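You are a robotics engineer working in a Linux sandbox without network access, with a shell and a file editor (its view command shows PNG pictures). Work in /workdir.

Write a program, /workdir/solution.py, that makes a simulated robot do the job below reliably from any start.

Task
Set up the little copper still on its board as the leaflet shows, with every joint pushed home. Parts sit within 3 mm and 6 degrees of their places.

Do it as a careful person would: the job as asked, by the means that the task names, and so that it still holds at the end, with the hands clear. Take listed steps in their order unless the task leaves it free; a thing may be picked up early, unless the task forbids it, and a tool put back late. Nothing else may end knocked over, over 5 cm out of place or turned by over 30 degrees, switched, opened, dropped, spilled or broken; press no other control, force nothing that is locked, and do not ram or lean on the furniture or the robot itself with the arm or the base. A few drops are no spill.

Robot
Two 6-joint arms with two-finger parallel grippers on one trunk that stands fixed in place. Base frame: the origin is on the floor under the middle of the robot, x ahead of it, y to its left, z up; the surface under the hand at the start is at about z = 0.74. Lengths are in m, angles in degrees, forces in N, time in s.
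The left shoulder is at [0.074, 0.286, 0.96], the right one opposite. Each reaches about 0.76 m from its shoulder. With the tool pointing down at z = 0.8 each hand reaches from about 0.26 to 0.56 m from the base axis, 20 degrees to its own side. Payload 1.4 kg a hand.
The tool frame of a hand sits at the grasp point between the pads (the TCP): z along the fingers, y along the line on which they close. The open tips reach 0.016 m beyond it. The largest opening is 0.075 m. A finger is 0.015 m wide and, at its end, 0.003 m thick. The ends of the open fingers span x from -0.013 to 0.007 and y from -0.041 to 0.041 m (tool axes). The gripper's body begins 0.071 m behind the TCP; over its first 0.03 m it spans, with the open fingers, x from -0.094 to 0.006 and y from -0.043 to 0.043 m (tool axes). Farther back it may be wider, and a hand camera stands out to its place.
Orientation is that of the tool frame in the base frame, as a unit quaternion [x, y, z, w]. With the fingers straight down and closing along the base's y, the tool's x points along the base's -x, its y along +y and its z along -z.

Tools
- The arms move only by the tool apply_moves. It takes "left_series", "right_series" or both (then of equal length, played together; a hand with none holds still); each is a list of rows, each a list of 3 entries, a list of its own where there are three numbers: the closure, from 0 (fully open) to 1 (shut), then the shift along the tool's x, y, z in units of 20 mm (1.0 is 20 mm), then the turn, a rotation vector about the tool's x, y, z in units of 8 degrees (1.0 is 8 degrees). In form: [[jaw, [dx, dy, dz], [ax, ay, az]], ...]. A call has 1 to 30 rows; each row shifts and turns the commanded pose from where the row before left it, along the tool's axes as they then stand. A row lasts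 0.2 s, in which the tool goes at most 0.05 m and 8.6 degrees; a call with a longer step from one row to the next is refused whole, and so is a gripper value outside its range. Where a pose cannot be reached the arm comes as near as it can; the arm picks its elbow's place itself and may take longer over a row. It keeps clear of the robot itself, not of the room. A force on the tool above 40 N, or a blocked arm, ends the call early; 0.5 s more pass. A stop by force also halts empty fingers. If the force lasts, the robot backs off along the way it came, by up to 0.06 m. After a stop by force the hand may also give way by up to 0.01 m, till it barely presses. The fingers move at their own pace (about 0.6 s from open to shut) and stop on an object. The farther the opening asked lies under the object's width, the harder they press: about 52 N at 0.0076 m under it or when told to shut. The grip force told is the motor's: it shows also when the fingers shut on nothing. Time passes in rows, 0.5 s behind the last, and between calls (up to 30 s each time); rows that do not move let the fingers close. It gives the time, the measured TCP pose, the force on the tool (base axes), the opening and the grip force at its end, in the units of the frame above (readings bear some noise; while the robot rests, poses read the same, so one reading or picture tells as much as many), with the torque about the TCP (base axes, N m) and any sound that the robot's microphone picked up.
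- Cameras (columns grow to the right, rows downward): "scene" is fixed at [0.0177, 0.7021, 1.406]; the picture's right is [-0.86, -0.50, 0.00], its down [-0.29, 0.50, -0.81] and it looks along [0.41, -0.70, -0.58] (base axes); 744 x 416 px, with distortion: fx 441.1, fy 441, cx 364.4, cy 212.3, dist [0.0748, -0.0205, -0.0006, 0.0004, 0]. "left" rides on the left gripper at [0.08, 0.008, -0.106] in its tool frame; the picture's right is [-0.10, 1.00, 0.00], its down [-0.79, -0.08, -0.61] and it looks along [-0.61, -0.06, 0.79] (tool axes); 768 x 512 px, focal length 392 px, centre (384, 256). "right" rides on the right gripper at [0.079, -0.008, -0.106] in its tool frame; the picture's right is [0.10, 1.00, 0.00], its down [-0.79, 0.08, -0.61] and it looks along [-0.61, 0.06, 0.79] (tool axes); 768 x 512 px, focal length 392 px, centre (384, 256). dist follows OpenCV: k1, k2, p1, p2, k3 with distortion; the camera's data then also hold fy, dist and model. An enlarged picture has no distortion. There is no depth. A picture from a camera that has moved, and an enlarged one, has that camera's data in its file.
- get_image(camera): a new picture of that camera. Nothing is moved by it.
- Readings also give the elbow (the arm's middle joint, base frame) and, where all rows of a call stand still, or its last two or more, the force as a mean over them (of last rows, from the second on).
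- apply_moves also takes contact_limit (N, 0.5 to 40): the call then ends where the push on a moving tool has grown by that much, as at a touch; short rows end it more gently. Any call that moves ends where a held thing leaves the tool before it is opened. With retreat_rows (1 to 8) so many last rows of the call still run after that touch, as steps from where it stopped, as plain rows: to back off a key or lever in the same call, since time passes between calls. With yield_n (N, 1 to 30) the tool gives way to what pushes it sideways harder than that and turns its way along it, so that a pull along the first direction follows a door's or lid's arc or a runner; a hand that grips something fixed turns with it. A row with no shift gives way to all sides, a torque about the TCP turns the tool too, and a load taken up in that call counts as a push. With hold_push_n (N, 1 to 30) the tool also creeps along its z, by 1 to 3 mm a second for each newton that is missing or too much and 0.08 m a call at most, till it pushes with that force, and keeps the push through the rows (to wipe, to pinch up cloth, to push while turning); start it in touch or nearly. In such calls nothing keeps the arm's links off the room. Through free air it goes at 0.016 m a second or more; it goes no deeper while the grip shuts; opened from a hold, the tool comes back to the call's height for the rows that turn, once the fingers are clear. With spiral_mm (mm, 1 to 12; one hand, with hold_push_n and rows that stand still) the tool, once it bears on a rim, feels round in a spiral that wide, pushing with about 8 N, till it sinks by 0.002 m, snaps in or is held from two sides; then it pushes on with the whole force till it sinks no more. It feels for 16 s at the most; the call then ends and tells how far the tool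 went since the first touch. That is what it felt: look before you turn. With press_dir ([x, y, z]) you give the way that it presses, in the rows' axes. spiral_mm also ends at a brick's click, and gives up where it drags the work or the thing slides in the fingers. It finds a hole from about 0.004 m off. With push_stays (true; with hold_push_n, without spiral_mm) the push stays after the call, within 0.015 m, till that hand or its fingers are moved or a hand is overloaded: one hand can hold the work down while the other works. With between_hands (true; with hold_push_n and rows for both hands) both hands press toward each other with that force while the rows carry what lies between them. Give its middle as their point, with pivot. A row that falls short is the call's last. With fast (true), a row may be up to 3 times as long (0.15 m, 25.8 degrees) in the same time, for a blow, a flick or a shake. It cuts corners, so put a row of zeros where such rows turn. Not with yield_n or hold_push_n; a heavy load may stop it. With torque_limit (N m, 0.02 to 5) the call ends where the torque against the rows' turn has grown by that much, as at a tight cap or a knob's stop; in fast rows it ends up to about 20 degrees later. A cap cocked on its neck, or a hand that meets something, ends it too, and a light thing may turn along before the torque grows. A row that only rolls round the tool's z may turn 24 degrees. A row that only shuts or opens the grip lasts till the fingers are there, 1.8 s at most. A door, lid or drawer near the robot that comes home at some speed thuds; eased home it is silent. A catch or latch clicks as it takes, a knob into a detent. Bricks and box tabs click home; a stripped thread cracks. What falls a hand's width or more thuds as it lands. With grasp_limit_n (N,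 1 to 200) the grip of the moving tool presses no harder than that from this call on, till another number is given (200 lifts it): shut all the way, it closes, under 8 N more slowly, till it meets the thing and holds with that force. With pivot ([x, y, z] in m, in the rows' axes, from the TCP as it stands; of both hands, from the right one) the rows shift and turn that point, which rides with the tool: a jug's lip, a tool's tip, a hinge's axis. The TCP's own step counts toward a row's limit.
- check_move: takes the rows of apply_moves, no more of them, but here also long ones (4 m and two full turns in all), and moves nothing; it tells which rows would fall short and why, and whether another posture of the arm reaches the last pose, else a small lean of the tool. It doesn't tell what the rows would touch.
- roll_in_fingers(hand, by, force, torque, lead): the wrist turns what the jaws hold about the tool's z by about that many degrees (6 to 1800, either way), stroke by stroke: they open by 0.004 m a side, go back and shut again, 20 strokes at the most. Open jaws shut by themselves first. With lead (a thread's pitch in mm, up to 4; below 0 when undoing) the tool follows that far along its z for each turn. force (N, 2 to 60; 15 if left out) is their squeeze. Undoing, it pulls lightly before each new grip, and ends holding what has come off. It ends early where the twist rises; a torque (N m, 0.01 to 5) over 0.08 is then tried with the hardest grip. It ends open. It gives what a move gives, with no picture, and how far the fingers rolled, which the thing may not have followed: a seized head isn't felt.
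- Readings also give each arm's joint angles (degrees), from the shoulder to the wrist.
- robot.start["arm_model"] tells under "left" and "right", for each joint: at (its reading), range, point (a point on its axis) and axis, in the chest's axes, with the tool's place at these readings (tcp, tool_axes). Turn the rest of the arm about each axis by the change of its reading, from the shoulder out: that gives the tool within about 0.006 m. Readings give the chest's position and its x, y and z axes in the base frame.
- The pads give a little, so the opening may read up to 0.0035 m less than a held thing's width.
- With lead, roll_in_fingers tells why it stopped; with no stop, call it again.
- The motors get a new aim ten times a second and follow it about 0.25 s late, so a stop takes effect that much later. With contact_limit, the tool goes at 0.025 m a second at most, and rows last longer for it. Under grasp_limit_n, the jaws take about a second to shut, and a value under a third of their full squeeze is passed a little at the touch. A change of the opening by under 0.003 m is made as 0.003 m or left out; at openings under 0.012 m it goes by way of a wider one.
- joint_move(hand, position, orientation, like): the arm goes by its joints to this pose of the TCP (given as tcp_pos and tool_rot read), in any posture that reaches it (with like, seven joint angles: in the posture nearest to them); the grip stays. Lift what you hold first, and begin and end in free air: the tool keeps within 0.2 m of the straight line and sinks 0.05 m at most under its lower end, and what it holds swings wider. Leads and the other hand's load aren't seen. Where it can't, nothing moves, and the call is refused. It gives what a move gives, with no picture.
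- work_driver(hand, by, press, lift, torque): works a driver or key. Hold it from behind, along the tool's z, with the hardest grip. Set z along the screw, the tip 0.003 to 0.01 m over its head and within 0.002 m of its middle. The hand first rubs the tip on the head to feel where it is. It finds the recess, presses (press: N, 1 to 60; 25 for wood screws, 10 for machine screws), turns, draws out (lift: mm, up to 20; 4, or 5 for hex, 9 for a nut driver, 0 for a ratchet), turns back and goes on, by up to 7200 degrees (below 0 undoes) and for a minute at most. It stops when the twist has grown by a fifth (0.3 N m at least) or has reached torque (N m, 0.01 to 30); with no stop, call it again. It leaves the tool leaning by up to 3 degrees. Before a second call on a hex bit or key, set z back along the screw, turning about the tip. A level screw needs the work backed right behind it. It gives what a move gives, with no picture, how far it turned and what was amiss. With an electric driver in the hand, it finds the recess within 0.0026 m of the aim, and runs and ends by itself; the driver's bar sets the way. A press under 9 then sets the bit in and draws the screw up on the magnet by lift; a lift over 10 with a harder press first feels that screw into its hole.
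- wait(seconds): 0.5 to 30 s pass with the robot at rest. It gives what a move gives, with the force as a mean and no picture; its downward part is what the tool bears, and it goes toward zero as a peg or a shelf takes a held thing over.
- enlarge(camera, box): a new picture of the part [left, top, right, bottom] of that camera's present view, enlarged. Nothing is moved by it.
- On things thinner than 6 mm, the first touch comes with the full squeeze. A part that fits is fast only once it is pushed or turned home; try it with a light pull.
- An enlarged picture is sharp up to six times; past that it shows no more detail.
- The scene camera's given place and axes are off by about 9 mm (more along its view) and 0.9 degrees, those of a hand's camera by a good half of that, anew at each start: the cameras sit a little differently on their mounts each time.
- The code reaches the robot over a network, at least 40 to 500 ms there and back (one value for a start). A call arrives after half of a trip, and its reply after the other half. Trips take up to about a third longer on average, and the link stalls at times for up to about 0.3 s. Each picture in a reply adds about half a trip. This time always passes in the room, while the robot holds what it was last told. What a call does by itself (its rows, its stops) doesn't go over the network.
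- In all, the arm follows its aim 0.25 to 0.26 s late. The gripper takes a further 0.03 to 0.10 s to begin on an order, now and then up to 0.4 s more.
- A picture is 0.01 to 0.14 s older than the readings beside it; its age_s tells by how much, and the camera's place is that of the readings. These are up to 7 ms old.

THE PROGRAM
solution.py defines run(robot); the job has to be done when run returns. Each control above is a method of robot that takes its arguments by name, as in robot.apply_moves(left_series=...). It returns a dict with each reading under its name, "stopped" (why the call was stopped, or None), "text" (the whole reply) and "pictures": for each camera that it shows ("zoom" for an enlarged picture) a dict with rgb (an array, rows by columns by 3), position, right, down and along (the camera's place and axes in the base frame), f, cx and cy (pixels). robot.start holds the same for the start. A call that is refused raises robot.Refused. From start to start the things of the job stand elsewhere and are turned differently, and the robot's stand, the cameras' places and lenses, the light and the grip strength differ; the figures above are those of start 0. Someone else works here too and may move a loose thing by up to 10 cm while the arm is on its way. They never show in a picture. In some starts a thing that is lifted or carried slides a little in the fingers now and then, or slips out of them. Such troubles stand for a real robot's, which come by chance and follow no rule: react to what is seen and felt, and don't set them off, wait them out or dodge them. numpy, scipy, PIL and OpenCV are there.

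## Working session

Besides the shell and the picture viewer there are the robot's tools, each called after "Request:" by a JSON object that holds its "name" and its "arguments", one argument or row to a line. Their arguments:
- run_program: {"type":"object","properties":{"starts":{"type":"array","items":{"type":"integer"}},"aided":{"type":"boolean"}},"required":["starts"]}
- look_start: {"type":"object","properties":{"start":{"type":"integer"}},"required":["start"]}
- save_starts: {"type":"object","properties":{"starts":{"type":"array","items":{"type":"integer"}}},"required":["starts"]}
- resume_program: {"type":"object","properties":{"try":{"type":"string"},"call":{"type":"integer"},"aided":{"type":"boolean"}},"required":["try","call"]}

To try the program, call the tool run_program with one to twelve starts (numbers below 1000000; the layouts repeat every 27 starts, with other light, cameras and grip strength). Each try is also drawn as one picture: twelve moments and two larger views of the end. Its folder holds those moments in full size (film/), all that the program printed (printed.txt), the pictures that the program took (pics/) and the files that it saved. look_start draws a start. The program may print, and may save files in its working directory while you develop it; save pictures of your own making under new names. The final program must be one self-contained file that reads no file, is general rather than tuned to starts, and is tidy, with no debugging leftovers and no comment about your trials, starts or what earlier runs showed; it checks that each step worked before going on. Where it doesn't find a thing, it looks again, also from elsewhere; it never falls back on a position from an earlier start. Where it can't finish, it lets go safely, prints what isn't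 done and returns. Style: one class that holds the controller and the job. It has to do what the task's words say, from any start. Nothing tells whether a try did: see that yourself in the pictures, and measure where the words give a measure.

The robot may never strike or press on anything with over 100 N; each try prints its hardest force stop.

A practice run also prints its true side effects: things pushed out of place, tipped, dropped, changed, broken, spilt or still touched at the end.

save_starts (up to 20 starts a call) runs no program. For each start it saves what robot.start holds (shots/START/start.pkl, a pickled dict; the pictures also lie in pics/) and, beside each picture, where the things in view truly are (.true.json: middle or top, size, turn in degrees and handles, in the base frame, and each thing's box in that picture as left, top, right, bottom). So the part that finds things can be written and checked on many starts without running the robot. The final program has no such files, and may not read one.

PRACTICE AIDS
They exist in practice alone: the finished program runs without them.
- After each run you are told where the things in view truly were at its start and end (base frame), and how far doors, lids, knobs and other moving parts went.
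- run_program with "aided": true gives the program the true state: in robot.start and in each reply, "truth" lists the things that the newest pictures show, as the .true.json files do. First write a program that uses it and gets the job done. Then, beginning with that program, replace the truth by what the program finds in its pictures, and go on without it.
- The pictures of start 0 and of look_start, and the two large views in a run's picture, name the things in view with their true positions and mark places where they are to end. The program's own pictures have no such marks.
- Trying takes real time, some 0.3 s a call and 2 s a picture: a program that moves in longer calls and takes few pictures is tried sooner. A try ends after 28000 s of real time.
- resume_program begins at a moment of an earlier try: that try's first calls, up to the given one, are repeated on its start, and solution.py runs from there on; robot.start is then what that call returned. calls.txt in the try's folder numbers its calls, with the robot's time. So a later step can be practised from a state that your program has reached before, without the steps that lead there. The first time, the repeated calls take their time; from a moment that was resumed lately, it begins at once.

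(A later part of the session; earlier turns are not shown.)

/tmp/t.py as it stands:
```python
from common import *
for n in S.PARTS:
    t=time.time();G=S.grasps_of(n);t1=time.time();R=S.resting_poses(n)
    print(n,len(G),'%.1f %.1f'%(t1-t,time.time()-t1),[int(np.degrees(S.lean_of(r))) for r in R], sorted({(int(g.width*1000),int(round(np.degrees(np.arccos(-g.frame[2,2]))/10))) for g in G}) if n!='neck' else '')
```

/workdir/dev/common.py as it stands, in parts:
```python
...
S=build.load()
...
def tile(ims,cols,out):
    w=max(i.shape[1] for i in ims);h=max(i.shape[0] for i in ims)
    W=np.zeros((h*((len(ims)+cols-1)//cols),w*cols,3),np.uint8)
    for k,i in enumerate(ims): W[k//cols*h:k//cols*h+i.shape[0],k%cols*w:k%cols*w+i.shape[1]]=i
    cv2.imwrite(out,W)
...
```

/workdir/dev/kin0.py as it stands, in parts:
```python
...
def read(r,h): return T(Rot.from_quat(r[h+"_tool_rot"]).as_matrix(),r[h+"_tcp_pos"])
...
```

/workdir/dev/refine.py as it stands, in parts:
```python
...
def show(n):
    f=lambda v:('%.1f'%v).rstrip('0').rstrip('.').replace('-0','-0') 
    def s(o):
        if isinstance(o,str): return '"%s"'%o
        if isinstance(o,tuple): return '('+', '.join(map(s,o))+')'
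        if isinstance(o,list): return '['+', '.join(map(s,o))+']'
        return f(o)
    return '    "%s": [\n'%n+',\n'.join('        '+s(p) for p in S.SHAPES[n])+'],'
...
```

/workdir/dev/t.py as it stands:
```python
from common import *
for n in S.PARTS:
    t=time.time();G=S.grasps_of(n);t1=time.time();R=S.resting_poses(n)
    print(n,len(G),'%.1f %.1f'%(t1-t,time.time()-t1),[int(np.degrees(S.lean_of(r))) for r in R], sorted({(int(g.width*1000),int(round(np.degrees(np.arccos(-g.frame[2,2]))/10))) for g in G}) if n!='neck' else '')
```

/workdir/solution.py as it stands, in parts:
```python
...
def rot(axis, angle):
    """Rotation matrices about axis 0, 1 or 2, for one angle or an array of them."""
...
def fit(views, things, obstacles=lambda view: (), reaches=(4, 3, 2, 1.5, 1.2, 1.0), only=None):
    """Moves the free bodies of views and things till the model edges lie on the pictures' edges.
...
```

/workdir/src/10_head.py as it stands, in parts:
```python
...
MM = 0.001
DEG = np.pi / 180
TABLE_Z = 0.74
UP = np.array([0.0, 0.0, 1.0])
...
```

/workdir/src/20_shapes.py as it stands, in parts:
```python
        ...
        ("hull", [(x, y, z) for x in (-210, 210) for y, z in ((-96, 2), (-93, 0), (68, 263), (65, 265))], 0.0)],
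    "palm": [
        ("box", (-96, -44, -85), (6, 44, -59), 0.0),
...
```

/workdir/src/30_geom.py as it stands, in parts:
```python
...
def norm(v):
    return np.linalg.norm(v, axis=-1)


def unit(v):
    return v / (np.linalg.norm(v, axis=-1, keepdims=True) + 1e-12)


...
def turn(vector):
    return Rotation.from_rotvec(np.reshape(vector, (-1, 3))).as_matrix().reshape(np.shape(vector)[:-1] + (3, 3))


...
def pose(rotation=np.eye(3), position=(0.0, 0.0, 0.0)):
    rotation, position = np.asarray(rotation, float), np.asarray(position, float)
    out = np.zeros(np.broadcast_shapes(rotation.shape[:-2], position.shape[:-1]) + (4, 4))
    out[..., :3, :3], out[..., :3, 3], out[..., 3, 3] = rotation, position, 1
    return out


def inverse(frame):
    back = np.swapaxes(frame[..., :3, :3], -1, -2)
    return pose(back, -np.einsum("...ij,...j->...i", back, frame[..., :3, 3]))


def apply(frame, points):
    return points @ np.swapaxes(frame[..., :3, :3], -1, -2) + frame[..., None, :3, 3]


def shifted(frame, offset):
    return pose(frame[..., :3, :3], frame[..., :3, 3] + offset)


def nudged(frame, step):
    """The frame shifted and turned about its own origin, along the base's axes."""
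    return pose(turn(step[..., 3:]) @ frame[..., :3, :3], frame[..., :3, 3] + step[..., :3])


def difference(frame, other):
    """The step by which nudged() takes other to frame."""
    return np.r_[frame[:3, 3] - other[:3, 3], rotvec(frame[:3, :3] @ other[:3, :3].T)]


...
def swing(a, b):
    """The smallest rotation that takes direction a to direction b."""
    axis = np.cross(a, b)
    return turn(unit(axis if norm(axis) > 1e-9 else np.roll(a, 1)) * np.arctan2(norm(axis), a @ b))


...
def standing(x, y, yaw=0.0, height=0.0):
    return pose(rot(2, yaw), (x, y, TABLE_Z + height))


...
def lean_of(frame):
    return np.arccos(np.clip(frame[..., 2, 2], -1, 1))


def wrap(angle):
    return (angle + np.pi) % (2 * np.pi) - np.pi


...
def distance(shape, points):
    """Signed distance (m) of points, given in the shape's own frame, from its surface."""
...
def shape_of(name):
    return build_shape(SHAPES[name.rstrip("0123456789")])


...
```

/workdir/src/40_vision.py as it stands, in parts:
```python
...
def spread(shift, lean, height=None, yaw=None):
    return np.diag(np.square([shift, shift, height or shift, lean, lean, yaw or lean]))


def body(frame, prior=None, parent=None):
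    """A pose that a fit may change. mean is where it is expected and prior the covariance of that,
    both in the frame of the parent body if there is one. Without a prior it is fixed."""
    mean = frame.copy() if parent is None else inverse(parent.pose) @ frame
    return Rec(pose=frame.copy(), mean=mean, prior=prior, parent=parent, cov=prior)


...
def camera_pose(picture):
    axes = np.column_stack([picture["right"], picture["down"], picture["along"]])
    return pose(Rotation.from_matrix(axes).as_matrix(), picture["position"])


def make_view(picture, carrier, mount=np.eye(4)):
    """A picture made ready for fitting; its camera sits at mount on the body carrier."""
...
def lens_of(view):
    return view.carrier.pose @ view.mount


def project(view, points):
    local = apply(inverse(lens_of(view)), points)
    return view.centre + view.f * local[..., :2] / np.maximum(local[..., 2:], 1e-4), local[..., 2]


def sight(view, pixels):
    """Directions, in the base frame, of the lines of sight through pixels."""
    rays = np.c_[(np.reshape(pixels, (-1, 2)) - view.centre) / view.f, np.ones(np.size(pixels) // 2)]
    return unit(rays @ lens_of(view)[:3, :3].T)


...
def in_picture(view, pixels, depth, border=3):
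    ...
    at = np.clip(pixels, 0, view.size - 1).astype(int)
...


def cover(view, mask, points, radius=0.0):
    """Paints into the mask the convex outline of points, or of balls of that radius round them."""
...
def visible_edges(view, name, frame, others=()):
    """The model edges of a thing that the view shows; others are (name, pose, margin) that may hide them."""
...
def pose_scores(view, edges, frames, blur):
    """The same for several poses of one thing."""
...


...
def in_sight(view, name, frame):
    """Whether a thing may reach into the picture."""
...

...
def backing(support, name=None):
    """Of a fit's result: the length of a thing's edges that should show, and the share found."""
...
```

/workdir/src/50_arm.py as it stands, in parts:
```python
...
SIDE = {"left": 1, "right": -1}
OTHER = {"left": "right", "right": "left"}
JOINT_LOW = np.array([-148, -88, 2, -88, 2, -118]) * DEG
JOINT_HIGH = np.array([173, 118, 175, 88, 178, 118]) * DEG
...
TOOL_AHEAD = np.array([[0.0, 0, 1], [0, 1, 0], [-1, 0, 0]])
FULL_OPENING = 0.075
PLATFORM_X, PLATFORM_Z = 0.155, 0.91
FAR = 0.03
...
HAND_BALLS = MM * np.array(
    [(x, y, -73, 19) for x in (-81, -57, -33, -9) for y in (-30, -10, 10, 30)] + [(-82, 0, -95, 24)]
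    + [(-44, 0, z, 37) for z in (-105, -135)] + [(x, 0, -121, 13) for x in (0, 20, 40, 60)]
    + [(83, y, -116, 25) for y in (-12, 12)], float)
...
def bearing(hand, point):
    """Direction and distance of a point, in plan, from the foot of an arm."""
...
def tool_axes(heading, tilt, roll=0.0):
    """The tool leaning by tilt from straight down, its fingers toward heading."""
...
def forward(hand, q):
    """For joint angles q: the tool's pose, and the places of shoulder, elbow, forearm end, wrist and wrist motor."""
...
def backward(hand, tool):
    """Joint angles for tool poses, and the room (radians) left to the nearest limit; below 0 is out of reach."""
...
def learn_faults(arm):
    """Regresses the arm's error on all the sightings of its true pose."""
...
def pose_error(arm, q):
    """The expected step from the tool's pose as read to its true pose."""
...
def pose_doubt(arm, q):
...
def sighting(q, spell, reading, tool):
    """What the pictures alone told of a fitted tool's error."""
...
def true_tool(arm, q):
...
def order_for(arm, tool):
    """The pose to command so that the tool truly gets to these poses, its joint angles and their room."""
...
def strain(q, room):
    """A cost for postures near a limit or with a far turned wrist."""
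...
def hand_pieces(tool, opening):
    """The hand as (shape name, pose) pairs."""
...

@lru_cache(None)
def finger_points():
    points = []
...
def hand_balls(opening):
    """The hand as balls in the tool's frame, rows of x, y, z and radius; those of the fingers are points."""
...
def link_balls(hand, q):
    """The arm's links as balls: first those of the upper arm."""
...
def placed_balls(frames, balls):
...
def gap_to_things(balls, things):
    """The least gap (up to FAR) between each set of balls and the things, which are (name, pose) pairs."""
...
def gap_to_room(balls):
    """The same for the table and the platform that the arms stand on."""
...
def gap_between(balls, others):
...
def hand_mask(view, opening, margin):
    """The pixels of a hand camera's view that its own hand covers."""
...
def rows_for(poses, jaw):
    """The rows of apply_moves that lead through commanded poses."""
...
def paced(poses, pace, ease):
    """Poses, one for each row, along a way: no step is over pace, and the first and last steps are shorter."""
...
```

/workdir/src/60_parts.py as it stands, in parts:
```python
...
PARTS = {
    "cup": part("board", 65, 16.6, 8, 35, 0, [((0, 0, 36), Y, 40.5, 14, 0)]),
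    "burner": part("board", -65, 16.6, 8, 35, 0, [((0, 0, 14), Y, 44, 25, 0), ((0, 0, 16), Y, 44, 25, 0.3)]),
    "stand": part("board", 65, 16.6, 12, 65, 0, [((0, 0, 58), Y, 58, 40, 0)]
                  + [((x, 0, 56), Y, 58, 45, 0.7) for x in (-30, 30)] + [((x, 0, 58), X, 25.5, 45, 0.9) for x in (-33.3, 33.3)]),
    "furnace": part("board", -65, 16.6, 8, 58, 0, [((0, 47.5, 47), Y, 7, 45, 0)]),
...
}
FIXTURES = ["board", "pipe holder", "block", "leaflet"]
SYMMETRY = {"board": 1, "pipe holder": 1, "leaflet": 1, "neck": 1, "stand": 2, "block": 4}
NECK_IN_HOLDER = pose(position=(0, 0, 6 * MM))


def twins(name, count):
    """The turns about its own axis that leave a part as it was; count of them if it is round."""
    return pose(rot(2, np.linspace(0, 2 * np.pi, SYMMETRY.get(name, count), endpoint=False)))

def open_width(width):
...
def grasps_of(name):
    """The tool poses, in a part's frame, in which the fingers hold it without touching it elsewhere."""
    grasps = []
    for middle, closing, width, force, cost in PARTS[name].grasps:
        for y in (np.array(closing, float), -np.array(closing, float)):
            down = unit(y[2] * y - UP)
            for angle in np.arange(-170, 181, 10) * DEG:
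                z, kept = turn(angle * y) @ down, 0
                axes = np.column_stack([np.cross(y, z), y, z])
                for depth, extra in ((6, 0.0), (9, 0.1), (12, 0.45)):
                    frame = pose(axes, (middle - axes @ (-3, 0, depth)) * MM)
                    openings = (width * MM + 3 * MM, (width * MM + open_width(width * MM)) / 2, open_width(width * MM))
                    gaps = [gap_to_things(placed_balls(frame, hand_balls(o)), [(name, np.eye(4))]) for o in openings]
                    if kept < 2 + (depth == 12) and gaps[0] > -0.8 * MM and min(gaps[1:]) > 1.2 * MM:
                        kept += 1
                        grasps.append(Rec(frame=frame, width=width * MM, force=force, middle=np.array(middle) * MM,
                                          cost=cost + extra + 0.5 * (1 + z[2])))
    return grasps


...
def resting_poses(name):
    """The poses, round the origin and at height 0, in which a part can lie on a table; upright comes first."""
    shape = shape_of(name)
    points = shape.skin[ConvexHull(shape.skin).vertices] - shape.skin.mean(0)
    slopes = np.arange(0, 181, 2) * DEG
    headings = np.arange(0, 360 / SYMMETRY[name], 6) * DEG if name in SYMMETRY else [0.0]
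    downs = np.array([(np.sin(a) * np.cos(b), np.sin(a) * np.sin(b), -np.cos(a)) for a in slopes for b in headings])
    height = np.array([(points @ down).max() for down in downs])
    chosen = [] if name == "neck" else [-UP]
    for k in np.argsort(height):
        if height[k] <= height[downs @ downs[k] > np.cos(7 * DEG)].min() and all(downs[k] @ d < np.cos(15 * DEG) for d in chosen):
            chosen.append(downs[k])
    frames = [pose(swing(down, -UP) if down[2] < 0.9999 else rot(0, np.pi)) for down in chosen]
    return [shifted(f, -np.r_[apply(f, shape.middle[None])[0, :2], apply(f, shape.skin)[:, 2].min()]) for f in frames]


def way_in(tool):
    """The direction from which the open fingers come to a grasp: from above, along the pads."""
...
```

```bash
cd /workdir && python3 - <<'EOF'
p='/workdir/src/60_parts.py';s=open(p).read()
s=s.replace("[((x, 0, 58), X, 25.5, 45, 0.9) for x in (-33.3, 33.3)]","[((x, 0, 58), X, 29, 45, 0.9) for x in (-31.5, 31.5)]")
s=s.replace('''        for y in (np.array(closing, float), -np.array(closing, float)):
''','''        for y in np.outer((1, -1) if name in SYMMETRY or middle[1] else (1,), closing):
''')
s=s.replace("kept < 2 + (depth == 12) and ","").replace("                        kept += 1\n","").replace("z, kept = turn(angle * y) @ down, 0","z = turn(angle * y) @ down")
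a=s.index("    points = shape.skin[ConvexHull");b=s.index("    frames = [pose(swing(down")
s=s[:a]+'''    downs = {"stand": [-UP, UP, X, Y], "neck": [Y, np.negative(Y)]}.get(name, [-UP])
    if name not in SYMMETRY:
        around = -rot(1, np.arange(20, 181) * DEG)[:, :, 2]
        height = ((shape.coarse - shape.skin.mean(0)) @ around.T).max(0)
        downs = downs + [around[k] for k in range(5, len(around)) if k == k - 5 + height[k - 5:k + 6].argmin()]
'''+s[b:]
s=s.replace("frames = [pose(swing(down, -UP) if down[2] < 0.9999 else rot(0, np.pi)) for down in chosen]","frames = [pose(swing(np.array(down), -UP) if down[2] < 0.9999 else rot(0, np.pi)) for down in downs]")
s=s.replace("(shape.coarse - shape.skin.mean(0))","(shape.skin - shape.skin.mean(0))")
open(p,'w').write(s)
p='/workdir/src/20_shapes.py';s=open(p).read()
s=s.replace('''    "palm": [''','''    "bottle": [
        ("lathe", (0, 0), [(0, 0), (36, 0), (36, 170), (15, 215), (15, 275), (0, 275)], 1.0)],
    "palm": [''')
open(p,'w').write(s)
EOF
cat > src/70_find.py <<'EOF'


# ---------------------------------------------------------------- searching the table

CELL = 4 * MM
LEVELS = np.arange(3, 84, 9) * MM


def table_share(views, low, cells, known):
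    """For a grid of levels over the table: in what share of the views the bare table shows through each cell."""
    total = np.zeros((len(LEVELS), cells[1], cells[0], 2), np.float32)
    x, y = np.meshgrid(low[0] + CELL * np.arange(cells[0]), low[1] + CELL * np.arange(cells[1]))
    for view in views:
        hidden = view.hidden.copy()
        for name, frame, *_ in view.screens + known:
            if in_sight(view, name, frame):
                cover(view, hidden, apply(frame, shape_of(name).coarse))
        layers = np.dstack([view.table * (1 - hidden), 1 - hidden]).astype(np.float32)
        for k, level in enumerate(LEVELS):
            pixels, depth = project(view, np.stack([x, y, 0 * x + TABLE_Z + level], -1))
            weight = np.where(depth > 0.05, 0.16 / np.maximum(depth, 0.3) ** 2, 0)[..., None]
            total[k] += weight * cv2.remap(layers, np.clip(pixels, -9, 9000).astype(np.float32), None, cv2.INTER_LINEAR)
    return (total[..., 0] + 0.1) / (total[..., 1] + 0.2)


def likely_places(share, low, name, rest, count):
    """The poses, resting like rest, at which a thing would cover no table and have table round it; the best first."""
    shape, upright = shape_of(name), lean_of(rest) % np.pi < 0.01
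    span = 2 * np.pi / (SYMMETRY.get(name, np.inf) if upright else 1)
    yaws = np.linspace(0, span, max(1, int(span / (10 * DEG))), endpoint=False)
    half = int((norm(apply(rest, shape.coarse)[:, :2]).max() + 0.014) / CELL)
    levels = LEVELS[LEVELS < apply(rest, shape.coarse)[:, 2].max()]
    z, y, x = np.meshgrid(levels, *[CELL * np.arange(-half, half + 1)] * 2, indexing="ij")
    gap = distance(shape, apply(inverse(rest), np.stack([x, y, z], -1).reshape(-1, 3))).reshape(x.shape)
    inside, shell = gap < 1.5 * MM, (gap > 4 * MM) & (gap < 13 * MM)
    kernel = np.float32(shell / shell.sum() - 1.3 * inside / inside.sum())
    scores = []
    for yaw in yaws:
        turning = cv2.getRotationMatrix2D((half, half), -yaw / DEG, 1)
        scores.append(sum(cv2.filter2D(layer, -1, cv2.warpAffine(k, turning, k.shape), borderType=cv2.BORDER_REPLICATE)
                          for layer, k in zip(share, kernel)))
    scores, found = np.array(scores), []
    for _ in range(count):
        k, row, column = np.unravel_index(scores.argmax(), scores.shape)
        place = standing(low[0] + CELL * column, low[1] + CELL * row, yaws[k]) @ rest
        found.append((scores[k, row, column], place))
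        alike = abs(wrap((yaws - yaws[k]) * 2 * np.pi / (span or 1))) < 1.0
        scores[alike, max(row - 4, 0):row + 5, max(column - 4, 0):column + 5] = -9
    return found


def on_table(frame, shift=1.0 * MM, yaw=1.0 * DEG):
    return body(frame, spread(shift, 0.15 * DEG, 0.25 * MM, yaw))


def try_place(views, name, frame, known):
    """Fits a thing near a pose on the table, with the cameras held. Gives how well it shows, and the pose."""
    middle = apply(frame, shape_of(name).middle[None])
    near = [(project(v, middle)[1][0], k) for k, v in enumerate(views) if in_picture(v, *project(v, middle), 10)[0]]
    views = [Rec(**{**vars(views[k]), "carrier": body(views[k].carrier.pose)}) for _, k in sorted(near)[:4]]
    thing = on_table(frame, 0.01, 15 * DEG)
    support = fit(views, {name: thing}, (7, 6, 5, 4, 3, 2, 1.5), known)
    length, share = backing(support)
    return share * min(1.0, length / 120), thing.pose


def search(views, name, rests, known, middle=(0.48, 0.0), reach=(0.36, 0.76), count=4):
    """Looks in the views for a thing that rests on the table in one of these ways. Gives its support and pose."""
    low, cells = np.subtract(middle, reach), np.int32(2 * np.array(reach) / CELL)
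    share = table_share(views, low, cells, [(n, b.pose) for n, b in known.items()])
    best = (0.0, None)
    for rest in rests:
        for score, frame in likely_places(share, low, name, rest, count):
            overlap = gap_to_things(np.pad(apply(frame, shape_of(name).coarse), ((0, 0), (0, 1))), [(n, b.pose) for n, b in known.items()])
            if score > 0.0 and overlap > -8 * MM:
                best = max(best, try_place(views, name, frame, known), key=lambda result: result[0])
    return best
EOF
cat > src/80_class.py <<'EOF'


# ---------------------------------------------------------------- the controller

class Trouble(Exception):
    """A step did not work and has to be tried anew."""


class StillBuilder:
    def __init__(self, robot):
        self.robot = robot
        self.random = np.random.default_rng(0)
        self.things = {}
        self.seated = []
        self.lost = {}
        self.arms = {hand: Rec(hand=hand, sightings=[], spell=0, slopes=np.zeros((0, 18)), gain=np.zeros((0, 0)),
                               weights=np.zeros(0), tool=body(np.eye(4)), jaw=0.0, holds=None, grasp=None) for hand in SIDE}
        self.take_readings(robot.start)
        for hand, arm in self.arms.items():
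            arm.command = arm.reading
            arm.mount = inverse(arm.reading) @ camera_pose(robot.start["pictures"][hand])

    # ------------------------------------------------------------ readings and plain moves

    def call(self, control, **arguments):
        reply = getattr(self.robot, control)(**arguments)
        self.take_readings(reply)
        dbg_call(self, control, arguments, reply)  #DBG
        return reply

    def take_readings(self, reply):
        for hand, arm in self.arms.items():
            if reply.get(hand + "_tcp_pos") is not None:
                arm.reading = pose(Rotation.from_quat(reply[hand + "_tool_rot"]).as_matrix(), reply[hand + "_tcp_pos"])
                arm.q = np.delete(reply[hand + "_joint angles"], 2) * DEG
                arm.width = reply[hand + "_gripper_width"]
                arm.force = np.array(reply.get(hand + "_mean force") or reply[hand + "_contact_force"], float)
                self.predict(arm)

    def predict(self, arm):
        """Sets the tool, and what it holds, where the readings say they truly are."""
        arm.tool.pose = nudged(arm.reading, pose_error(arm, arm.q))
        if arm.holds:
            self.things[arm.holds].pose = arm.tool.pose @ self.things[arm.holds].mean

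    def play(self, arm, poses, **limits):
        """Runs the hand through commanded poses, one a row. Gives the reason if it was stopped."""
        rows = rows_for(poses, arm.jaw)
        for first in range(0, len(rows), 30):
            reply = self.call("apply_moves", **{arm.hand + "_series": rows[first:first + 30]}, **limits)
            arm.command = arm.reading if reply["stopped"] else poses[min(first + 30, len(rows))]
            if arm.holds and arm.width < max(arm.held_width - 4 * MM, 0.4 * arm.held_width):
                raise Trouble(f"the {arm.holds} slipped out of the {arm.hand} hand")
            if reply["stopped"]:
                return reply["stopped"]
        return None

    def slide(self, arm, tool, pace=0.012, **limits):
        """Moves the tool straight to a true pose."""
        return self.play(arm, paced(np.array([arm.command, order_for(arm, tool)[0]]), pace, 1), **limits)

    def settle(self, arm, tool, tolerance=0.5 * MM):
        """In free air: takes up what the arm has come to rest short of a true pose."""
        for _ in range(3):
            miss = difference(tool, arm.tool.pose)
            if norm(miss[:3]) < tolerance and norm(miss[3:]) < 10 * tolerance:
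                break
            arm.command = arm.reading
            self.slide(arm, tool)
        miss = difference(tool, arm.tool.pose)
        if norm(miss[:3]) > 5 * MM or norm(miss[3:]) > 3 * DEG:
            raise Trouble(f"the {arm.hand} hand did not get to its place")

    def open_to(self, arm, width, **limits):
        arm.jaw = float(np.clip(1 - width / FULL_OPENING, 0, 1))
        self.call("apply_moves", **{arm.hand + "_series": [[arm.jaw, [0, 0, 0], [0, 0, 0]]]}, **limits)

    # ------------------------------------------------------------ keeping clear

    def other(self, arm):
        return self.arms[OTHER[arm.hand]]

    def obstacles(self, without=()):
        held = [arm.holds for arm in self.arms.values()]
        return [(name, thing.pose) for name, thing in self.things.items() if name not in without and name not in held]

    def gaps(self, arm, q, tools, opening, obstacles, load=None, alone=False):
        """The least gap, for each posture, between the arm (with a load, given as points) and all else."""
        own = hand_balls(opening)
        if load is not None:
            own = np.vstack([own, np.pad(load, ((0, 0), (0, 1)))])
        links = link_balls(arm.hand, q)
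        balls = np.concatenate([placed_balls(tools, own), links[:, 5:]], 1)
        gap = np.minimum(gap_to_things(balls, obstacles), gap_to_room(balls))
        coarse = np.concatenate([balls[:, :len(HAND_BALLS)], balls[:, len(HAND_BALLS):len(own):8]], 1)
        gap = np.minimum(gap, gap_between(coarse, links[:, :6]))
        if not alone:
            other = self.other(arm)
            its = hand_balls(other.width)
            its = placed_balls(other.tool.pose, np.vstack([HAND_BALLS, its[len(HAND_BALLS)::8]]))
            its = np.vstack([its, link_balls(other.hand, other.q)] + (
                [np.pad(apply(self.things[other.holds].pose, shape_of(other.holds).coarse[::6]), ((0, 0), (0, 1)))] if other.holds else []))
            gap = np.minimum(gap, gap_between(np.concatenate([coarse, links], 1), its) - 0.015)
        return gap

    def load_of(self, arm):
        return apply(self.things[arm.holds].mean, shape_of(arm.holds).coarse) if arm.holds else None

    def way(self, arm, goal):
        """Joint angles along a free way from where the arm is to the goal's."""
        start, obstacles, load = arm.q, self.obstacles(), self.load_of(arm)
        ends = np.array([start, goal])
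        tips = true_tool(arm, ends)
        room = self.gaps(arm, ends, tips, arm.width, obstacles, load)

        def leg(a, b):
            return a + np.linspace(0, 1, 2 + int(abs(b - a).max() / (3 * DEG) + norm(b[:3] - a[:3]) / (3 * DEG)))[1:, None] * (b - a)

        def free(vias):
            q = np.vstack([start] + [leg(a, b) for a, b in zip([start, *vias], [*vias, goal])])
            for some in (q[::5], q):
                tools = true_tool(arm, some)
                from_ends = norm(tools[:, None, :3, 3] - tips[:, :3, 3])
                wanted = np.minimum((room - 2 * MM + 0.15 * from_ends).min(1), 0.018)
                if (self.gaps(arm, some, tools, arm.width, obstacles, load) < wanted).any() or (backward(arm.hand, tools)[1] < -0.5).all():
                    return None
            return q

        def raised(q, height):
            above, spare = backward(arm.hand, shifted(forward(arm.hand, q)[0], height * UP))
            return above if spare > 2 * DEG else q - (0, 2.2 * height, 0, 0, 0, 0)

        heights = sorted(((a, b) for a in (0, 0.04, 0.1, 0.18) for b in (0, 0.04, 0.1, 0.18)), key=sum)
        choices = [[raised(start, a), raised(goal, b)] for a, b in heights]
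        for _ in range(80):
            via = (start + goal + FOLDED) / 3 + self.random.normal(0, (0.5, 0.35, 0.3, 0.3, 0.2, 0.4))
            first, last = self.random.choice((0, 0.05, 0.12), 2)
            choices.append([raised(start, first), np.clip(via, JOINT_LOW + 0.2, JOINT_HIGH - 0.2), raised(goal, last)])
        for vias in choices:
            if (backward(arm.hand, forward(arm.hand, np.array(vias))[0])[1] > 0).all() and (q := free(vias)) is not None:
                return q
        return None

    def travel(self, arm, tool):
        """Takes the tool through free air to a true pose."""
        self.follow(arm, order_for(arm, tool)[1])
        self.settle(arm, tool, 2.5 * MM)

    def follow(self, arm, goal):
        q = self.way(arm, goal)
        if q is None:
            raise Trouble(f"no free way for the {arm.hand} hand")
        poses = forward(arm.hand, q)[0]
        if self.play(arm, paced(np.concatenate([poses, poses[-1:]]), 0.025 if arm.holds else 0.035, 2)):
            raise Trouble(f"the {arm.hand} arm met something on its way")

    def park(self, arm):
        if norm(arm.q - PARKED) > 0.1:
            self.follow(arm, PARKED)

    # ------------------------------------------------------------ looking

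    def view_of(self, arm, picture, carrier):
        view, other = make_view(picture, carrier, arm.mount), self.other(arm)
        view.hidden = hand_mask(view, arm.width + MM * bool(arm.holds), 1.5 * MM)
        for ball in link_balls(other.hand, other.q):
            cover(view, view.hidden, ball[None, :3], 1.15 * ball[3])
        view.screens = [(name, frame, 2 * MM) for name, frame in hand_pieces(other.tool.pose, other.width)]
        return view

    def snap(self, arm):
        """A view of a hand's camera; its carrier is the tool, expected where the readings say."""
        picture = self.call("get_image", camera=arm.hand)["pictures"][arm.hand]
        arm.tool.mean, arm.tool.prior = arm.tool.pose.copy(), pose_doubt(arm, arm.q)
        return self.view_of(arm, picture, arm.tool)

    def close_up(self, arm, view, points):
        """An enlarged view of the points, or None if they do not show."""
        pixels, depth = project(view, points)
        pixels = pixels[(depth > 0.03) & (pixels > 0).all(1) & (pixels < view.size).all(1)]
        if len(pixels) < 3:
            return None
        half = np.maximum(np.ptp(pixels, axis=0) / 2 + 8, (64, 43))
        middle = (pixels.min(0) + pixels.max(0)) / 2
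        box = np.clip(np.r_[middle - half, middle + half], 0, np.tile(view.size, 2))
        picture = self.call("enlarge", camera=arm.hand, box=[int(v) for v in box])["pictures"]["zoom"]
        return self.view_of(arm, picture, arm.tool)

    def look(self, arms, focus=None):
        """Takes pictures (also enlarged ones of the focus points) and brings hands and things into line with them."""
        views = [self.snap(arm) for arm in arms]
        resting = {name: thing for name, thing in self.things.items() if name not in self.lost and "bottle" not in name}
        support = fit(views, resting, (6, 4, 3, 2))
        for arm, view in zip(arms, views):
            if arm.holds and backing({k: v for k, v in support.items() if views[k[0]] is view}, arm.holds)[1] < 0.45:
                self.find_in_hand(arm, view)
                support = fit(views, resting, (4, 3, 2, 1.5))
        close = [] if focus is None else [self.close_up(arm, view, focus) for arm, view in zip(arms, views)]
        close = [view for view in close if view is not None]
        support = fit(views + close, resting, (6, 4, 3, 2, 1.5, 1.5) if close else (1.5, 1.2))
        for k, arm in enumerate(arms):
            length, share = backing({key: v for key, v in support.items() if key[0] == k and key[1] != arm.holds})
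            if length > 150 and share > 0.4:
                arm.sightings = arm.sightings[-70:] + [sighting(arm.q, arm.spell, arm.reading, arm.tool)]
                learn_faults(arm)
        dbg_look(self, arms, views + close, resting, support)  #DBG
        self.remember(resting, support)
        return views, support

    def remember(self, things, support):
        """Makes the fitted poses the ones to expect, and notes which things were not where they should be."""
        for name, thing in things.items():
            length, share = backing(support, name)
            if thing.parent is None:
                if length > 100 and share < 0.3:
                    self.lost[name] = thing.mean[:3, 3]
                    thing.pose = thing.mean.copy()
                elif length > 20:
                    step = difference(thing.pose, thing.mean) * (1, 1, 0, 0, 0, 1)
                    thing.mean = nudged(thing.mean, step)
                    thing.prior = spread(0.7 * MM, 0.15 * DEG, 0.25 * MM, 0.7 * DEG)
            elif name in [arm.holds for arm in self.arms.values()] and share > 0.35:
                thing.mean, thing.prior = inverse(thing.parent.pose) @ thing.pose, thing.cov + GRIP_DRIFT
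        for arm in self.arms.values():
            self.predict(arm)

    def find_in_hand(self, arm, view):
        """Searches for a part that has slid or turned between the pads."""
        thing = self.things[arm.holds]
        shifts = np.arange(-15, 15.1, 2.5) * MM
        steps = np.array([(x, 0, z, 0, a, 0) for x in shifts for z in shifts for a in np.arange(-40, 41, 5) * DEG])
        pivot = pose(position=thing.mean[:3, :3] @ arm.grasp.middle + thing.mean[:3, 3])
        grips = nudged(pivot, steps) @ inverse(pivot) @ thing.mean
        edges = visible_edges(view, arm.holds, thing.pose)
        if len(edges.index) > 10:
            scores = pose_scores(view, edges, arm.tool.pose @ grips, 2) - 0.1 * norm(steps * (15, 0, 15, 0, 0.5, 0))
            thing.mean, thing.prior = grips[scores.argmax()], GRIP_DOUBT
            thing.pose = arm.tool.pose @ thing.mean

    def vantage(self, arm, point, rises, ranges, worth=lambda view: 0.0, tries=25):
        """A true tool pose, clear of everything, from which the camera sees the point well."""
        count, uniform = 4000, self.random.uniform
        rise, far = uniform(*rises, count) * DEG, uniform(*ranges, count)
        where = np.c_[uniform(-0.45, 0.45, count), uniform(-0.48, -0.3, count), np.ones(count)]
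        facing = tool_axes(bearing(arm.hand, point)[0] + uniform(-2, 2, count), np.pi / 2 - rise - 16 * DEG, uniform(-0.5, 0.5, count))
        eye = point - far[:, None] * unit(np.einsum("nij,nj->ni", facing @ arm.mount[:3, :3], where))
        tools = pose(facing, eye - facing @ arm.mount[:3, 3])
        _, q, room = order_for(arm, tools)
        costs = strain(q, room) + 2 * far + 0.15 * norm(q - arm.q) + 0.3 * abs(where[:, 0])
        order = [k for k in np.argsort(costs)[:600] if np.isfinite(costs[k])]
        best, obstacles = (np.inf, None), self.obstacles()
        for some in np.array_split(self.random.permutation(order), 20):
            if len(some) and tries > 0:
                for k in some[self.gaps(arm, q[some], tools[some], arm.width, obstacles) > 0.015][:4]:
                    tries -= 1
                    best = min(best, (costs[k] - worth(self.sketch(arm, tools[k])), tools[k]), key=lambda pair: pair[0])
        return best[1]

    def sketch(self, arm, tool):
        """The view, without a picture, that a hand's camera would have from a pose."""
        picture = self.robot.start["pictures"][arm.hand]
        blank = {"rgb": np.zeros((64, 96, 3), np.uint8), "f": picture["f"] / 8, "cx": picture["cx"] / 8, "cy": picture["cy"] / 8}
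        return self.view_of(arm, blank, body(tool))

    def shown_share(self, view, name, frame, zone=None):
        """The share of a thing's edges, of those near the points zone if given, that nothing hides in the view."""
        others = [(n, thing.pose, 0.0) for n, thing in self.things.items() if n != name]
        bare = Rec(**{**vars(view), "screens": [], "hidden": 0 * view.hidden, "f": view.f / 4})
        lengths = []
        for edges in (visible_edges(view, name, frame, others), visible_edges(bare, name, frame)):
            near = 1 if zone is None else norm(apply(frame, edges.points)[:, None] - zone).min(1, initial=9) < 0.02
            lengths.append((edges.lengths * edges.trust * near).sum())
        return lengths[0] / (lengths[1] + 1e-6)
EOF
cat > src/82_survey.py <<'EOF'

    # ------------------------------------------------------------ finding the things

    def calibrate_mount(self, arm):
        """Measures how the camera sits on the hand, from where the fingers show in its picture."""
        camera = body(arm.mount, spread(3.5 * MM, 0.4 * DEG))
        view = make_view(self.call("get_image", camera=arm.hand)["pictures"][arm.hand], camera)
        view.hidden[int(0.77 * view.size[1]):] = 1
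        fingers = {name: body(frame) for name, frame in hand_pieces(np.eye(4), arm.width)[:2]}
        aim(view, fingers, 20, 2)
        support = fit([view], fingers, (8, 6, 5, 4, 3, 2, 2, 1.5))
        log("mount", arm.hand, backing(support), difference(camera.pose, camera.mean) * 1000)  #DBG
        if backing(support)[1] > 0.5:
            arm.mount = camera.pose
        return backing(support)[1] > 0.5

    def survey_view(self, arm, x, y, z, heading, tilt, roll):
        """Takes a view from a pose, given for the left hand. The view keeps its own carrier and readings."""
        side = SIDE[arm.hand]
        q, _ = backward(arm.hand, pose(tool_axes(side * heading * DEG, tilt * DEG, side * roll * DEG), (x, side * y, z)))
        self.follow(arm, q)
        view = self.snap(arm)
        view.carrier = body(arm.tool.pose, arm.tool.prior)
        view.arm, view.q, view.reading = arm, arm.q, arm.reading
        return view

    def adjust(self, views, reaches):
        """Fits survey views and the things found so far, and learns the arms' errors from them."""
        for arm in self.arms.values():
            arm.sightings = [s for s in arm.sightings if s.spell >= 0]
        things = {name: thing for name, thing in self.things.items() if "bottle" not in name}
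        support = fit(views, things, reaches)
        for k, view in enumerate(views):
            length, share = backing({key: v for key, v in support.items() if key[0] == k})
            view.good = length > 200 and share > 0.45
            if view.good:
                view.arm.sightings.append(sighting(view.q, -1, view.reading, view.carrier))
        for arm in self.arms.values():
            learn_faults(arm)
            self.predict(arm)
        for view in views:
            expected = nudged(view.reading, pose_error(view.arm, view.q))
            view.carrier.mean, view.carrier.prior = expected, 2 * pose_doubt(view.arm, view.q)
            if not view.good:
                view.carrier.pose = expected.copy()
        log("adjust", [round(backing({key: v for key, v in support.items() if key[0] == k})[1], 2) for k in range(len(views))])  #DBG
        return support
EOF
cat > src/84_handle.py <<'EOF'

    # ------------------------------------------------------------ choosing grasps

    def options(self, arm, name, frame, over, at_seat=False):
        """All the ways for a hand to hold a part at a pose, with their costs; collisions are tried later."""
        grasps = grasps_of(name)
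        frames = frame @ twins(name, 36) if at_seat or name not in SYMMETRY else frame[None]
        tools = frames[:, None] @ np.array([grasp.frame for grasp in grasps])
        costs = np.full(tools.shape[:2], np.inf)
        likely = (tools[..., 2, 2] < 0.6) & (gap_to_room(placed_balls(tools, HAND_BALLS[[0, 3, 12, 15, -2, -1]])) > 0)
        if likely.any():
            costs[likely] = strain(*order_for(arm, tools[likely])[1:]) + 2 * tools[likely][:, 2, 1] ** 2
        obstacles = self.obstacles([name] + ["pipe holder"] * 0)
        return Rec(arm=arm, grasps=grasps, frames=frames, tools=tools, costs=costs, tried=np.isinf(costs), over=over,
                   obstacles=obstacles, at_seat=at_seat)

    def try_option(self, options, index):
        """Adds to an option's cost what its nearness to other things and its way in cost."""
        tool, arm, width = options.tools[index], options.arm, options.grasps[index[1]].width
        tools = shifted(tool, np.array([0 * UP, 0.02 * way_in(tool), APPROACH * way_in(tool), options.over * UP]))
        _, q, room = order_for(arm, tools)
        options.tried[index], cost = True, np.inf
        if (room > 2 * DEG).all():
            opening = release_width(width) if options.at_seat else open_width(width)
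            gap = min(self.gaps(arm, q, tools, opening, options.obstacles, alone=True).min(),
                      self.gaps(arm, q[:1], tools[:1], width, options.obstacles, alone=True).min())
            if gap > 1.5 * MM:
                cost = 1.2 * np.clip(1 - gap / 0.009, 0, 1) ** 2 + 0.5 * strain(q, room).max()
        options.costs[index] += cost

    def cheapest(self, ends, extra=0.0):
        """The grasp that is best for all the ends together: its cost, number, and at each end the number of the twin."""
        own = np.array([grasp.cost for grasp in ends[0].grasps]) + extra
        while True:
            total = own + sum(end.costs.min(0) for end in ends)
            g = total.argmin()
            chosen = [(end.costs[:, g].argmin(), g) for end in ends]
            open_ends = [(end, index) for end, index in zip(ends, chosen) if not end.tried[index]]
            if np.isinf(total[g]) or not open_ends:
                return total[g], g, [index[0] for index in chosen]
            self.try_option(*open_ends[-1])

    def seat_of(self, name):
        """The pose that a part has to end in."""
        base = self.things[PARTS[name].base].pose
        if name == "neck":
            ends = [apply(self.things[n].pose, np.array([[0, 0, z * MM]]))[0] for n, z in (("dome", 49), ("worm", 70))]
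            along = ends[1] - ends[0]
            return pose(rot(2, np.arctan2(along[1], along[0])), np.r_[np.mean(ends, 0)[:2], ends[0][2] - 21 * MM])
        return base @ PARTS[name].seat

    def free_spots(self, name):
        """Places on the table, handy for the arms, where a part may be put down for a new grasp."""
        spots = np.array([(x, y, TABLE_Z) for x in np.arange(0.28, 0.6, 0.02) for y in np.arange(-0.56, 0.57, 0.02)])
        balls = np.c_[spots + 0.015 * UP, np.full(len(spots), norm(shape_of(name).coarse[:, :2]).max() + 0.01)]
        gap = gap_to_things(balls[:, None], self.obstacles([name]))
        chosen = []
        for wish in [(x, y) for x in (0.36, 0.48) for y in (-0.35, -0.15, 0.0, 0.15, 0.35)]:
            cost = np.where(gap > 0.005, norm(spots[:, :2] - wish) - 3 * gap, np.inf)
            if cost.min() < 0.1 and all(norm(spots[cost.argmin()] - spot) > 0.05 for spot in chosen):
                chosen.append(spots[cost.argmin()])
        return chosen

    def plan(self, name):
        """Chooses hand and grasp for a part, and where to put it: its seat, or the table to take it anew."""
        thing, seat, best = self.things[name], self.seat_of(name), Rec(cost=np.inf)
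        starts = {hand: self.options(arm, name, thing.pose, LIFT) for hand, arm in self.arms.items()}
        seats = {hand: self.options(arm, name, seat, PARTS[name].over, True) for hand, arm in self.arms.items()}

        def consider(hand, end, extra):
            nonlocal best
            cost, g, (first, last) = self.cheapest([starts[hand], end], extra)
            if cost < best.cost:
                best = Rec(cost=cost, arm=self.arms[hand], grasp=end.grasps[g], goal=end.frames[last], at_seat=end.at_seat,
                           hold=inverse(thing.pose) @ starts[hand].tools[first, g])

        for hand in SIDE:
            consider(hand, seats[hand], 0.0)
        if best.cost > GOOD_ENOUGH:
            own, stops = np.array([grasp.cost for grasp in grasps_of(name)]), []
            for spot in self.free_spots(name):
                for rest in resting_poses(name):
                    plain = name not in SYMMETRY and lean_of(rest) % np.pi < 0.01
                    for yaw in np.arange(0, 1 if plain else 360, 45) * DEG:
                        frame = standing(*spot[:2], yaw) @ rest
                        stops.append(Rec(cost=np.inf, fee=2.0 + 1.5 * (lean_of(rest) > 0.01), options={
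                            hand: self.options(arm, name, frame, LIFT) for hand, arm in self.arms.items()}))
            for hand in SIDE:
                for g in np.flatnonzero(np.isfinite(seats[hand].costs.min(0))):
                    while not seats[hand].tried[index := (seats[hand].costs[:, g].argmin(), g)]:
                        self.try_option(seats[hand], index)
            onward = {hand: seats[hand].costs.min(0) + own for hand in SIDE}
            for _ in range(3):
                for stop in stops:
                    stop.cost = stop.fee + min((stop.options[hand].costs.min(0) + onward[hand]).min() for hand in SIDE)
                onward = {hand: np.min([onward[hand]] + [stop.cost + own + stop.options[hand].costs.min(0) for stop in stops], 0)
                          for hand in SIDE}
            for stop in sorted(stops, key=lambda stop: stop.cost):
                for hand in SIDE:
                    if stop.cost < best.cost:
                        consider(hand, stop.options[hand], stop.cost)
        if np.isinf(best.cost):
            raise Trouble(f"no grasp takes the {name} to its place")
        dbg_plan(self, name, best)  #DBG
        return best

    # ------------------------------------------------------------ taking and putting

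    def check_in_place(self, name, expected):
        moved = difference(self.things[name].pose, expected)
        if name in self.lost or norm(moved[:3]) > 0.012:
            raise Trouble(f"the {name} is not where it was")

    def pick(self, name, plan):
        arm, thing, grasp = plan.arm, self.things[name], plan.grasp
        self.park(self.other(arm))
        self.open_to(arm, open_width(grasp.width))
        expected, tool = thing.pose.copy(), thing.pose @ plan.hold
        self.travel(arm, shifted(tool, APPROACH * way_in(tool)))
        for height in (0.015, 0.0):
            if thing.parent is None:
                thing.prior = spread(3 * MM, 0.15 * DEG, 0.25 * MM, 3 * DEG)
            self.look([arm])
            self.check_in_place(name, expected)
            tool = thing.pose @ plan.hold
            if height:
                self.slide(arm, shifted(tool, height * way_in(tool)), contact_limit=12)
                self.settle(arm, shifted(tool, height * way_in(tool)), 1.0 * MM)
            elif self.slide(arm, tool, 0.005, contact_limit=8) and norm(difference(tool, arm.tool.pose)[:3]) > 3 * MM:
                raise Trouble(f"the fingers met something on their way to the {name}")
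        self.settle(arm, tool, 0.8 * MM)
        self.open_to(arm, 0.0, grasp_limit_n=grasp.force)
        self.call("wait", seconds=0.5)
        log("gripped", name, "width %.1f of %.1f" % (arm.width * 1000, grasp.width * 1000), difference(arm.tool.pose, tool) * 1000)  #DBG
        if not max(grasp.width - 4.5 * MM, 0.3 * grasp.width) < arm.width < grasp.width + 4 * MM:
            self.open_to(arm, open_width(grasp.width))
            raise Trouble(f"the fingers did not close on the {name} as they should")
        held = self.things[name] = body(thing.pose, GRIP_DOUBT, arm.tool)
        held.mean[1, 3] -= apply(held.mean, grasp.middle[None])[0, 1]
        arm.holds, arm.grasp, arm.held_width, arm.spell = name, grasp, arm.width, arm.spell + 1
        self.slide(arm, shifted(arm.tool.pose, LIFT * UP), 0.008)
        self.look([arm])

    def tool_at(self, arm, goal):
        """The tool's pose that has the held part at the goal."""
        return goal @ inverse(self.things[arm.holds].mean)

    def aligned(self, name, seat, goal):
        """Of the poses that seat a part, the one nearest to goal."""
        if name in SYMMETRY:
            return min(seat @ twins(name, 1), key=lambda frame: norm(difference(frame, goal)[3:]))
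        return pose(swing(goal[:3, 2], seat[:3, 2]) @ goal[:3, :3], seat[:3, 3])

    def let_go(self, arm):
        """Opens the fingers and draws the hand up and away."""
        name, thing = arm.holds, self.things[arm.holds]
        arm.holds, arm.spell = None, arm.spell + 1
        self.things[name] = on_table(thing.pose, 3 * MM, 3 * DEG)
        self.open_to(arm, release_width(arm.grasp.width))
        self.slide(arm, shifted(arm.tool.pose, APPROACH * way_in(arm.tool.pose)), 0.008)

    def put_down(self, arm, goal):
        """Sets the held part on the table."""
        name = arm.holds
        self.travel(arm, self.tool_at(arm, shifted(goal, LIFT * UP)))
        self.look([arm])
        self.slide(arm, self.tool_at(arm, shifted(goal, 0.008 * UP)), contact_limit=12)
        self.settle(arm, self.tool_at(arm, shifted(goal, 0.008 * UP)))
        self.slide(arm, self.tool_at(arm, shifted(goal, -1.5 * MM * UP)), 0.003, contact_limit=8)
        self.let_go(arm)
        self.things[name] = on_table(goal, 3 * MM, 3 * DEG)
        self.look([arm])

    def watch(self, arm, name, goal):
        """Brings the other hand's camera to where it sees the held part and its seat. Gives the points to look at."""
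        watcher, spec, thing = self.other(arm), PARTS[name], self.things[name]
        points = shape_of(name).coarse
        feet = [apply(goal, points[(points[:, 2] < z + spec.entry + 0.004) & (x * points[:, 0] >= 0)]) for x, z in
                ([(1, 0.0), (-1, 0.021)] if name == "neck" else [(0, 0.0)])]
        if name == "worm":
            feet = [foot + 0.06 * UP for foot in feet]
        zone, bases = np.vstack(feet), ["dome", "worm"] if name == "neck" else [spec.base]
        holder = unit((zone.mean(0) - (arm.tool.pose @ arm.mount)[:3, 3]))

        def worth(view):
            across = norm(np.cross(holder, unit(zone.mean(0) - lens_of(view)[:3, 3])))
            shares = [self.shown_share(view, base, self.things[base].pose, zone) for base in bases]
            return 1.5 * across + 3 * self.shown_share(view, name, thing.pose) + 3 * min(shares)

        self.open_to(watcher, 0.0, grasp_limit_n=10)
        tool = self.vantage(watcher, zone.mean(0) + 0.015 * UP, (15, 42), (0.24, 0.42), worth)
        if tool is not None:
            self.travel(watcher, tool)
        return ([arm] if tool is None else [watcher, arm]), zone

    def line_up(self, arm, name, goal, height, arms, zone):
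        """Holds the part straight over its seat at a height, by sight. Gives the seat as last seen."""
        for _ in range(4):
            self.settle(arm, self.tool_at(arm, shifted(goal, height * UP)))
            self.look(arms, np.vstack([zone, apply(self.things[name].pose, shape_of(name).coarse)]))
            goal = self.aligned(name, self.seat_of(name), goal)
            miss = difference(shifted(goal, height * UP), self.things[name].pose)
            log("line up", name, "h %.0f" % (height * 1000), "miss", miss[:3] * 1000, miss[3:] / DEG)  #DBG
            if norm(miss[:2]) < 1.5 * MM and abs(miss[2]) < 3 * MM and norm(miss[3:]) < 2 * DEG:
                break
        self.settle(arm, self.tool_at(arm, shifted(goal, height * UP)), 0.4 * MM)
        return goal

    def seat(self, arm, name, goal):
        """Puts the held part in its place and pushes it home."""
        spec = PARTS[name]
        self.travel(arm, self.tool_at(arm, shifted(goal, spec.over * UP)))
        arms, zone = self.watch(arm, name, goal)
        goal = self.line_up(arm, name, goal, spec.over, arms, zone)
        low = spec.entry + 4 * MM
        if self.slide(arm, self.tool_at(arm, shifted(goal, low * UP)), 0.005, contact_limit=10):
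            raise Trouble(f"the {name} met something on its way down")
        goal = self.line_up(arm, name, goal, low, arms, zone)
        dbg_insert(self, arm, name, goal, arms, zone)  #DBG
EOF
python3 - <<'EOF'
p='/workdir/src/60_parts.py';s=open(p).read()
s=s.replace('''NECK_IN_HOLDER = pose(position=(0, 0, 6 * MM))
''','''NECK_IN_HOLDER = pose(position=(0, 0, 6 * MM))
APPROACH, LIFT = 0.045, 0.035
GOOD_ENOUGH = 4.5
GRIP_DOUBT = np.diag(np.square([2.5 * MM, 1.0 * MM, 2.5 * MM, 2.5 * DEG, 5 * DEG, 2.5 * DEG]))
GRIP_DRIFT = np.diag(np.square([0.7 * MM, 0.2 * MM, 0.7 * MM, 0.3 * DEG, 1 * DEG, 0.3 * DEG]))
''').replace('''@lru_cache(None)
def grasps_of''','''def release_width(width):
    return min(width + 0.011, FULL_OPENING)


@lru_cache(None)
def grasps_of''')
open(p,'w').write(s)
p='/workdir/src/50_arm.py';s=open(p).read()
s=s.replace('''FULL_OPENING = 0.075
''','''FOLDED = np.array([0, -15, 80, 70, 90, 0]) * DEG
PARKED = np.array([-55, -10, 90, 70, 90, 0]) * DEG
FULL_OPENING = 0.075
''')
open(p,'w').write(s)
EOF
cd dev && python3 t.py | cut -c1-70 && python3 - <<'EOF'
from common import *
for q in (S.FOLDED,S.PARKED):
    for h in S.SIDE: print(S.forward(h,q)[0][:3].round(2), S.forward(h,q)[1].round(2).tolist())
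EOF
cat ../runs/009_start9/calls.txt | head -5; ls ../runs/009_start9
```

```text
cup 108 0.0 0.0 [0, 83, 180] [(40, 0), (40, 1), (40, 2), (40, 3), (40,
burner 216 0.1 0.0 [0, 89, 139, 180] [(44, 0), (44, 1), (44, 2), (44, 
stand 486 0.5 0.0 [0, 180, 89, 89] [(29, 0), (29, 1), (29, 4), (29, 18
furnace 36 0.1 0.0 [0, 84, 180] [(7, 0), (7, 1), (7, 2), (7, 3), (7, 4
tub 20 0.1 0.0 [0, 87, 180] [(5, 0), (5, 1), (5, 2), (5, 3), (5, 4)]
boiler 36 0.1 0.0 [0, 73, 124, 180] [(3, 0), (3, 1), (3, 2), (3, 3), (
worm 150 0.1 0.0 [0, 89, 180] [(21, 0), (21, 1), (21, 2), (21, 3), (21
sieve 59 0.0 0.0 [0, 120, 180] [(14, 0), (14, 1), (14, 2), (14, 3), (1
dome 123 0.1 0.0 [0, 56, 121, 180] [(21, 0), (21, 1), (21, 2), (21, 3)
neck 1359 2.9 0.0 [89, 89] 
thermometer 108 0.0 0.0 [0, 46, 180] [(30, 0), (30, 1), (30, 2), (30, 
[[-0.71  0.    0.71  0.35]
 [ 0.    1.    0.    0.3 ]
 [-0.71  0.   -0.71  1.17]] [[0.08, 0.3, 0.96], [0.01, 0.3, 1.22], [0.21, 0.3, 1.37], [0.26, 0.3, 1.32], [0.3, 0.3, 1.36]]
[[-0.71  0.    0.71  0.35]
 [ 0.    1.    0.   -0.3 ]
 [-0.71  0.   -0.71  1.17]] [[0.08, -0.3, 0.96], [0.01, -0.3, 1.22], [0.21, -0.3, 1.37], [0.26, -0.3, 1.32], [0.3, -0.3, 1.36]]
[[-0.5  -0.82  0.29  0.22]
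 [-0.71  0.57  0.41  0.54]
 [-0.5   0.   -0.87  1.09]] [[0.07, 0.32, 0.96], [0.05, 0.28, 1.22], [0.18, 0.47, 1.32], [0.2, 0.5, 1.26], [0.23, 0.54, 1.29]]
[[-0.5   0.82  0.29  0.22]
 [ 0.71  0.57 -0.41 -0.54]
 [-0.5   0.   -0.87  1.09]] [[0.07, -0.32, 0.96], [0.05, -0.28, 1.22], [0.18, -0.47, 1.32], [0.2, -0.5, 1.26], [0.23, -0.54, 1.29]]
1 1.5 s joint_move
2 3.0 s joint_move
3 4.3 s apply_moves
4 4.5 s get_image
5 5.0 s enlarge
calls.txt
data.pkl
film
film.png
pics
printed.txt
solution.py
```

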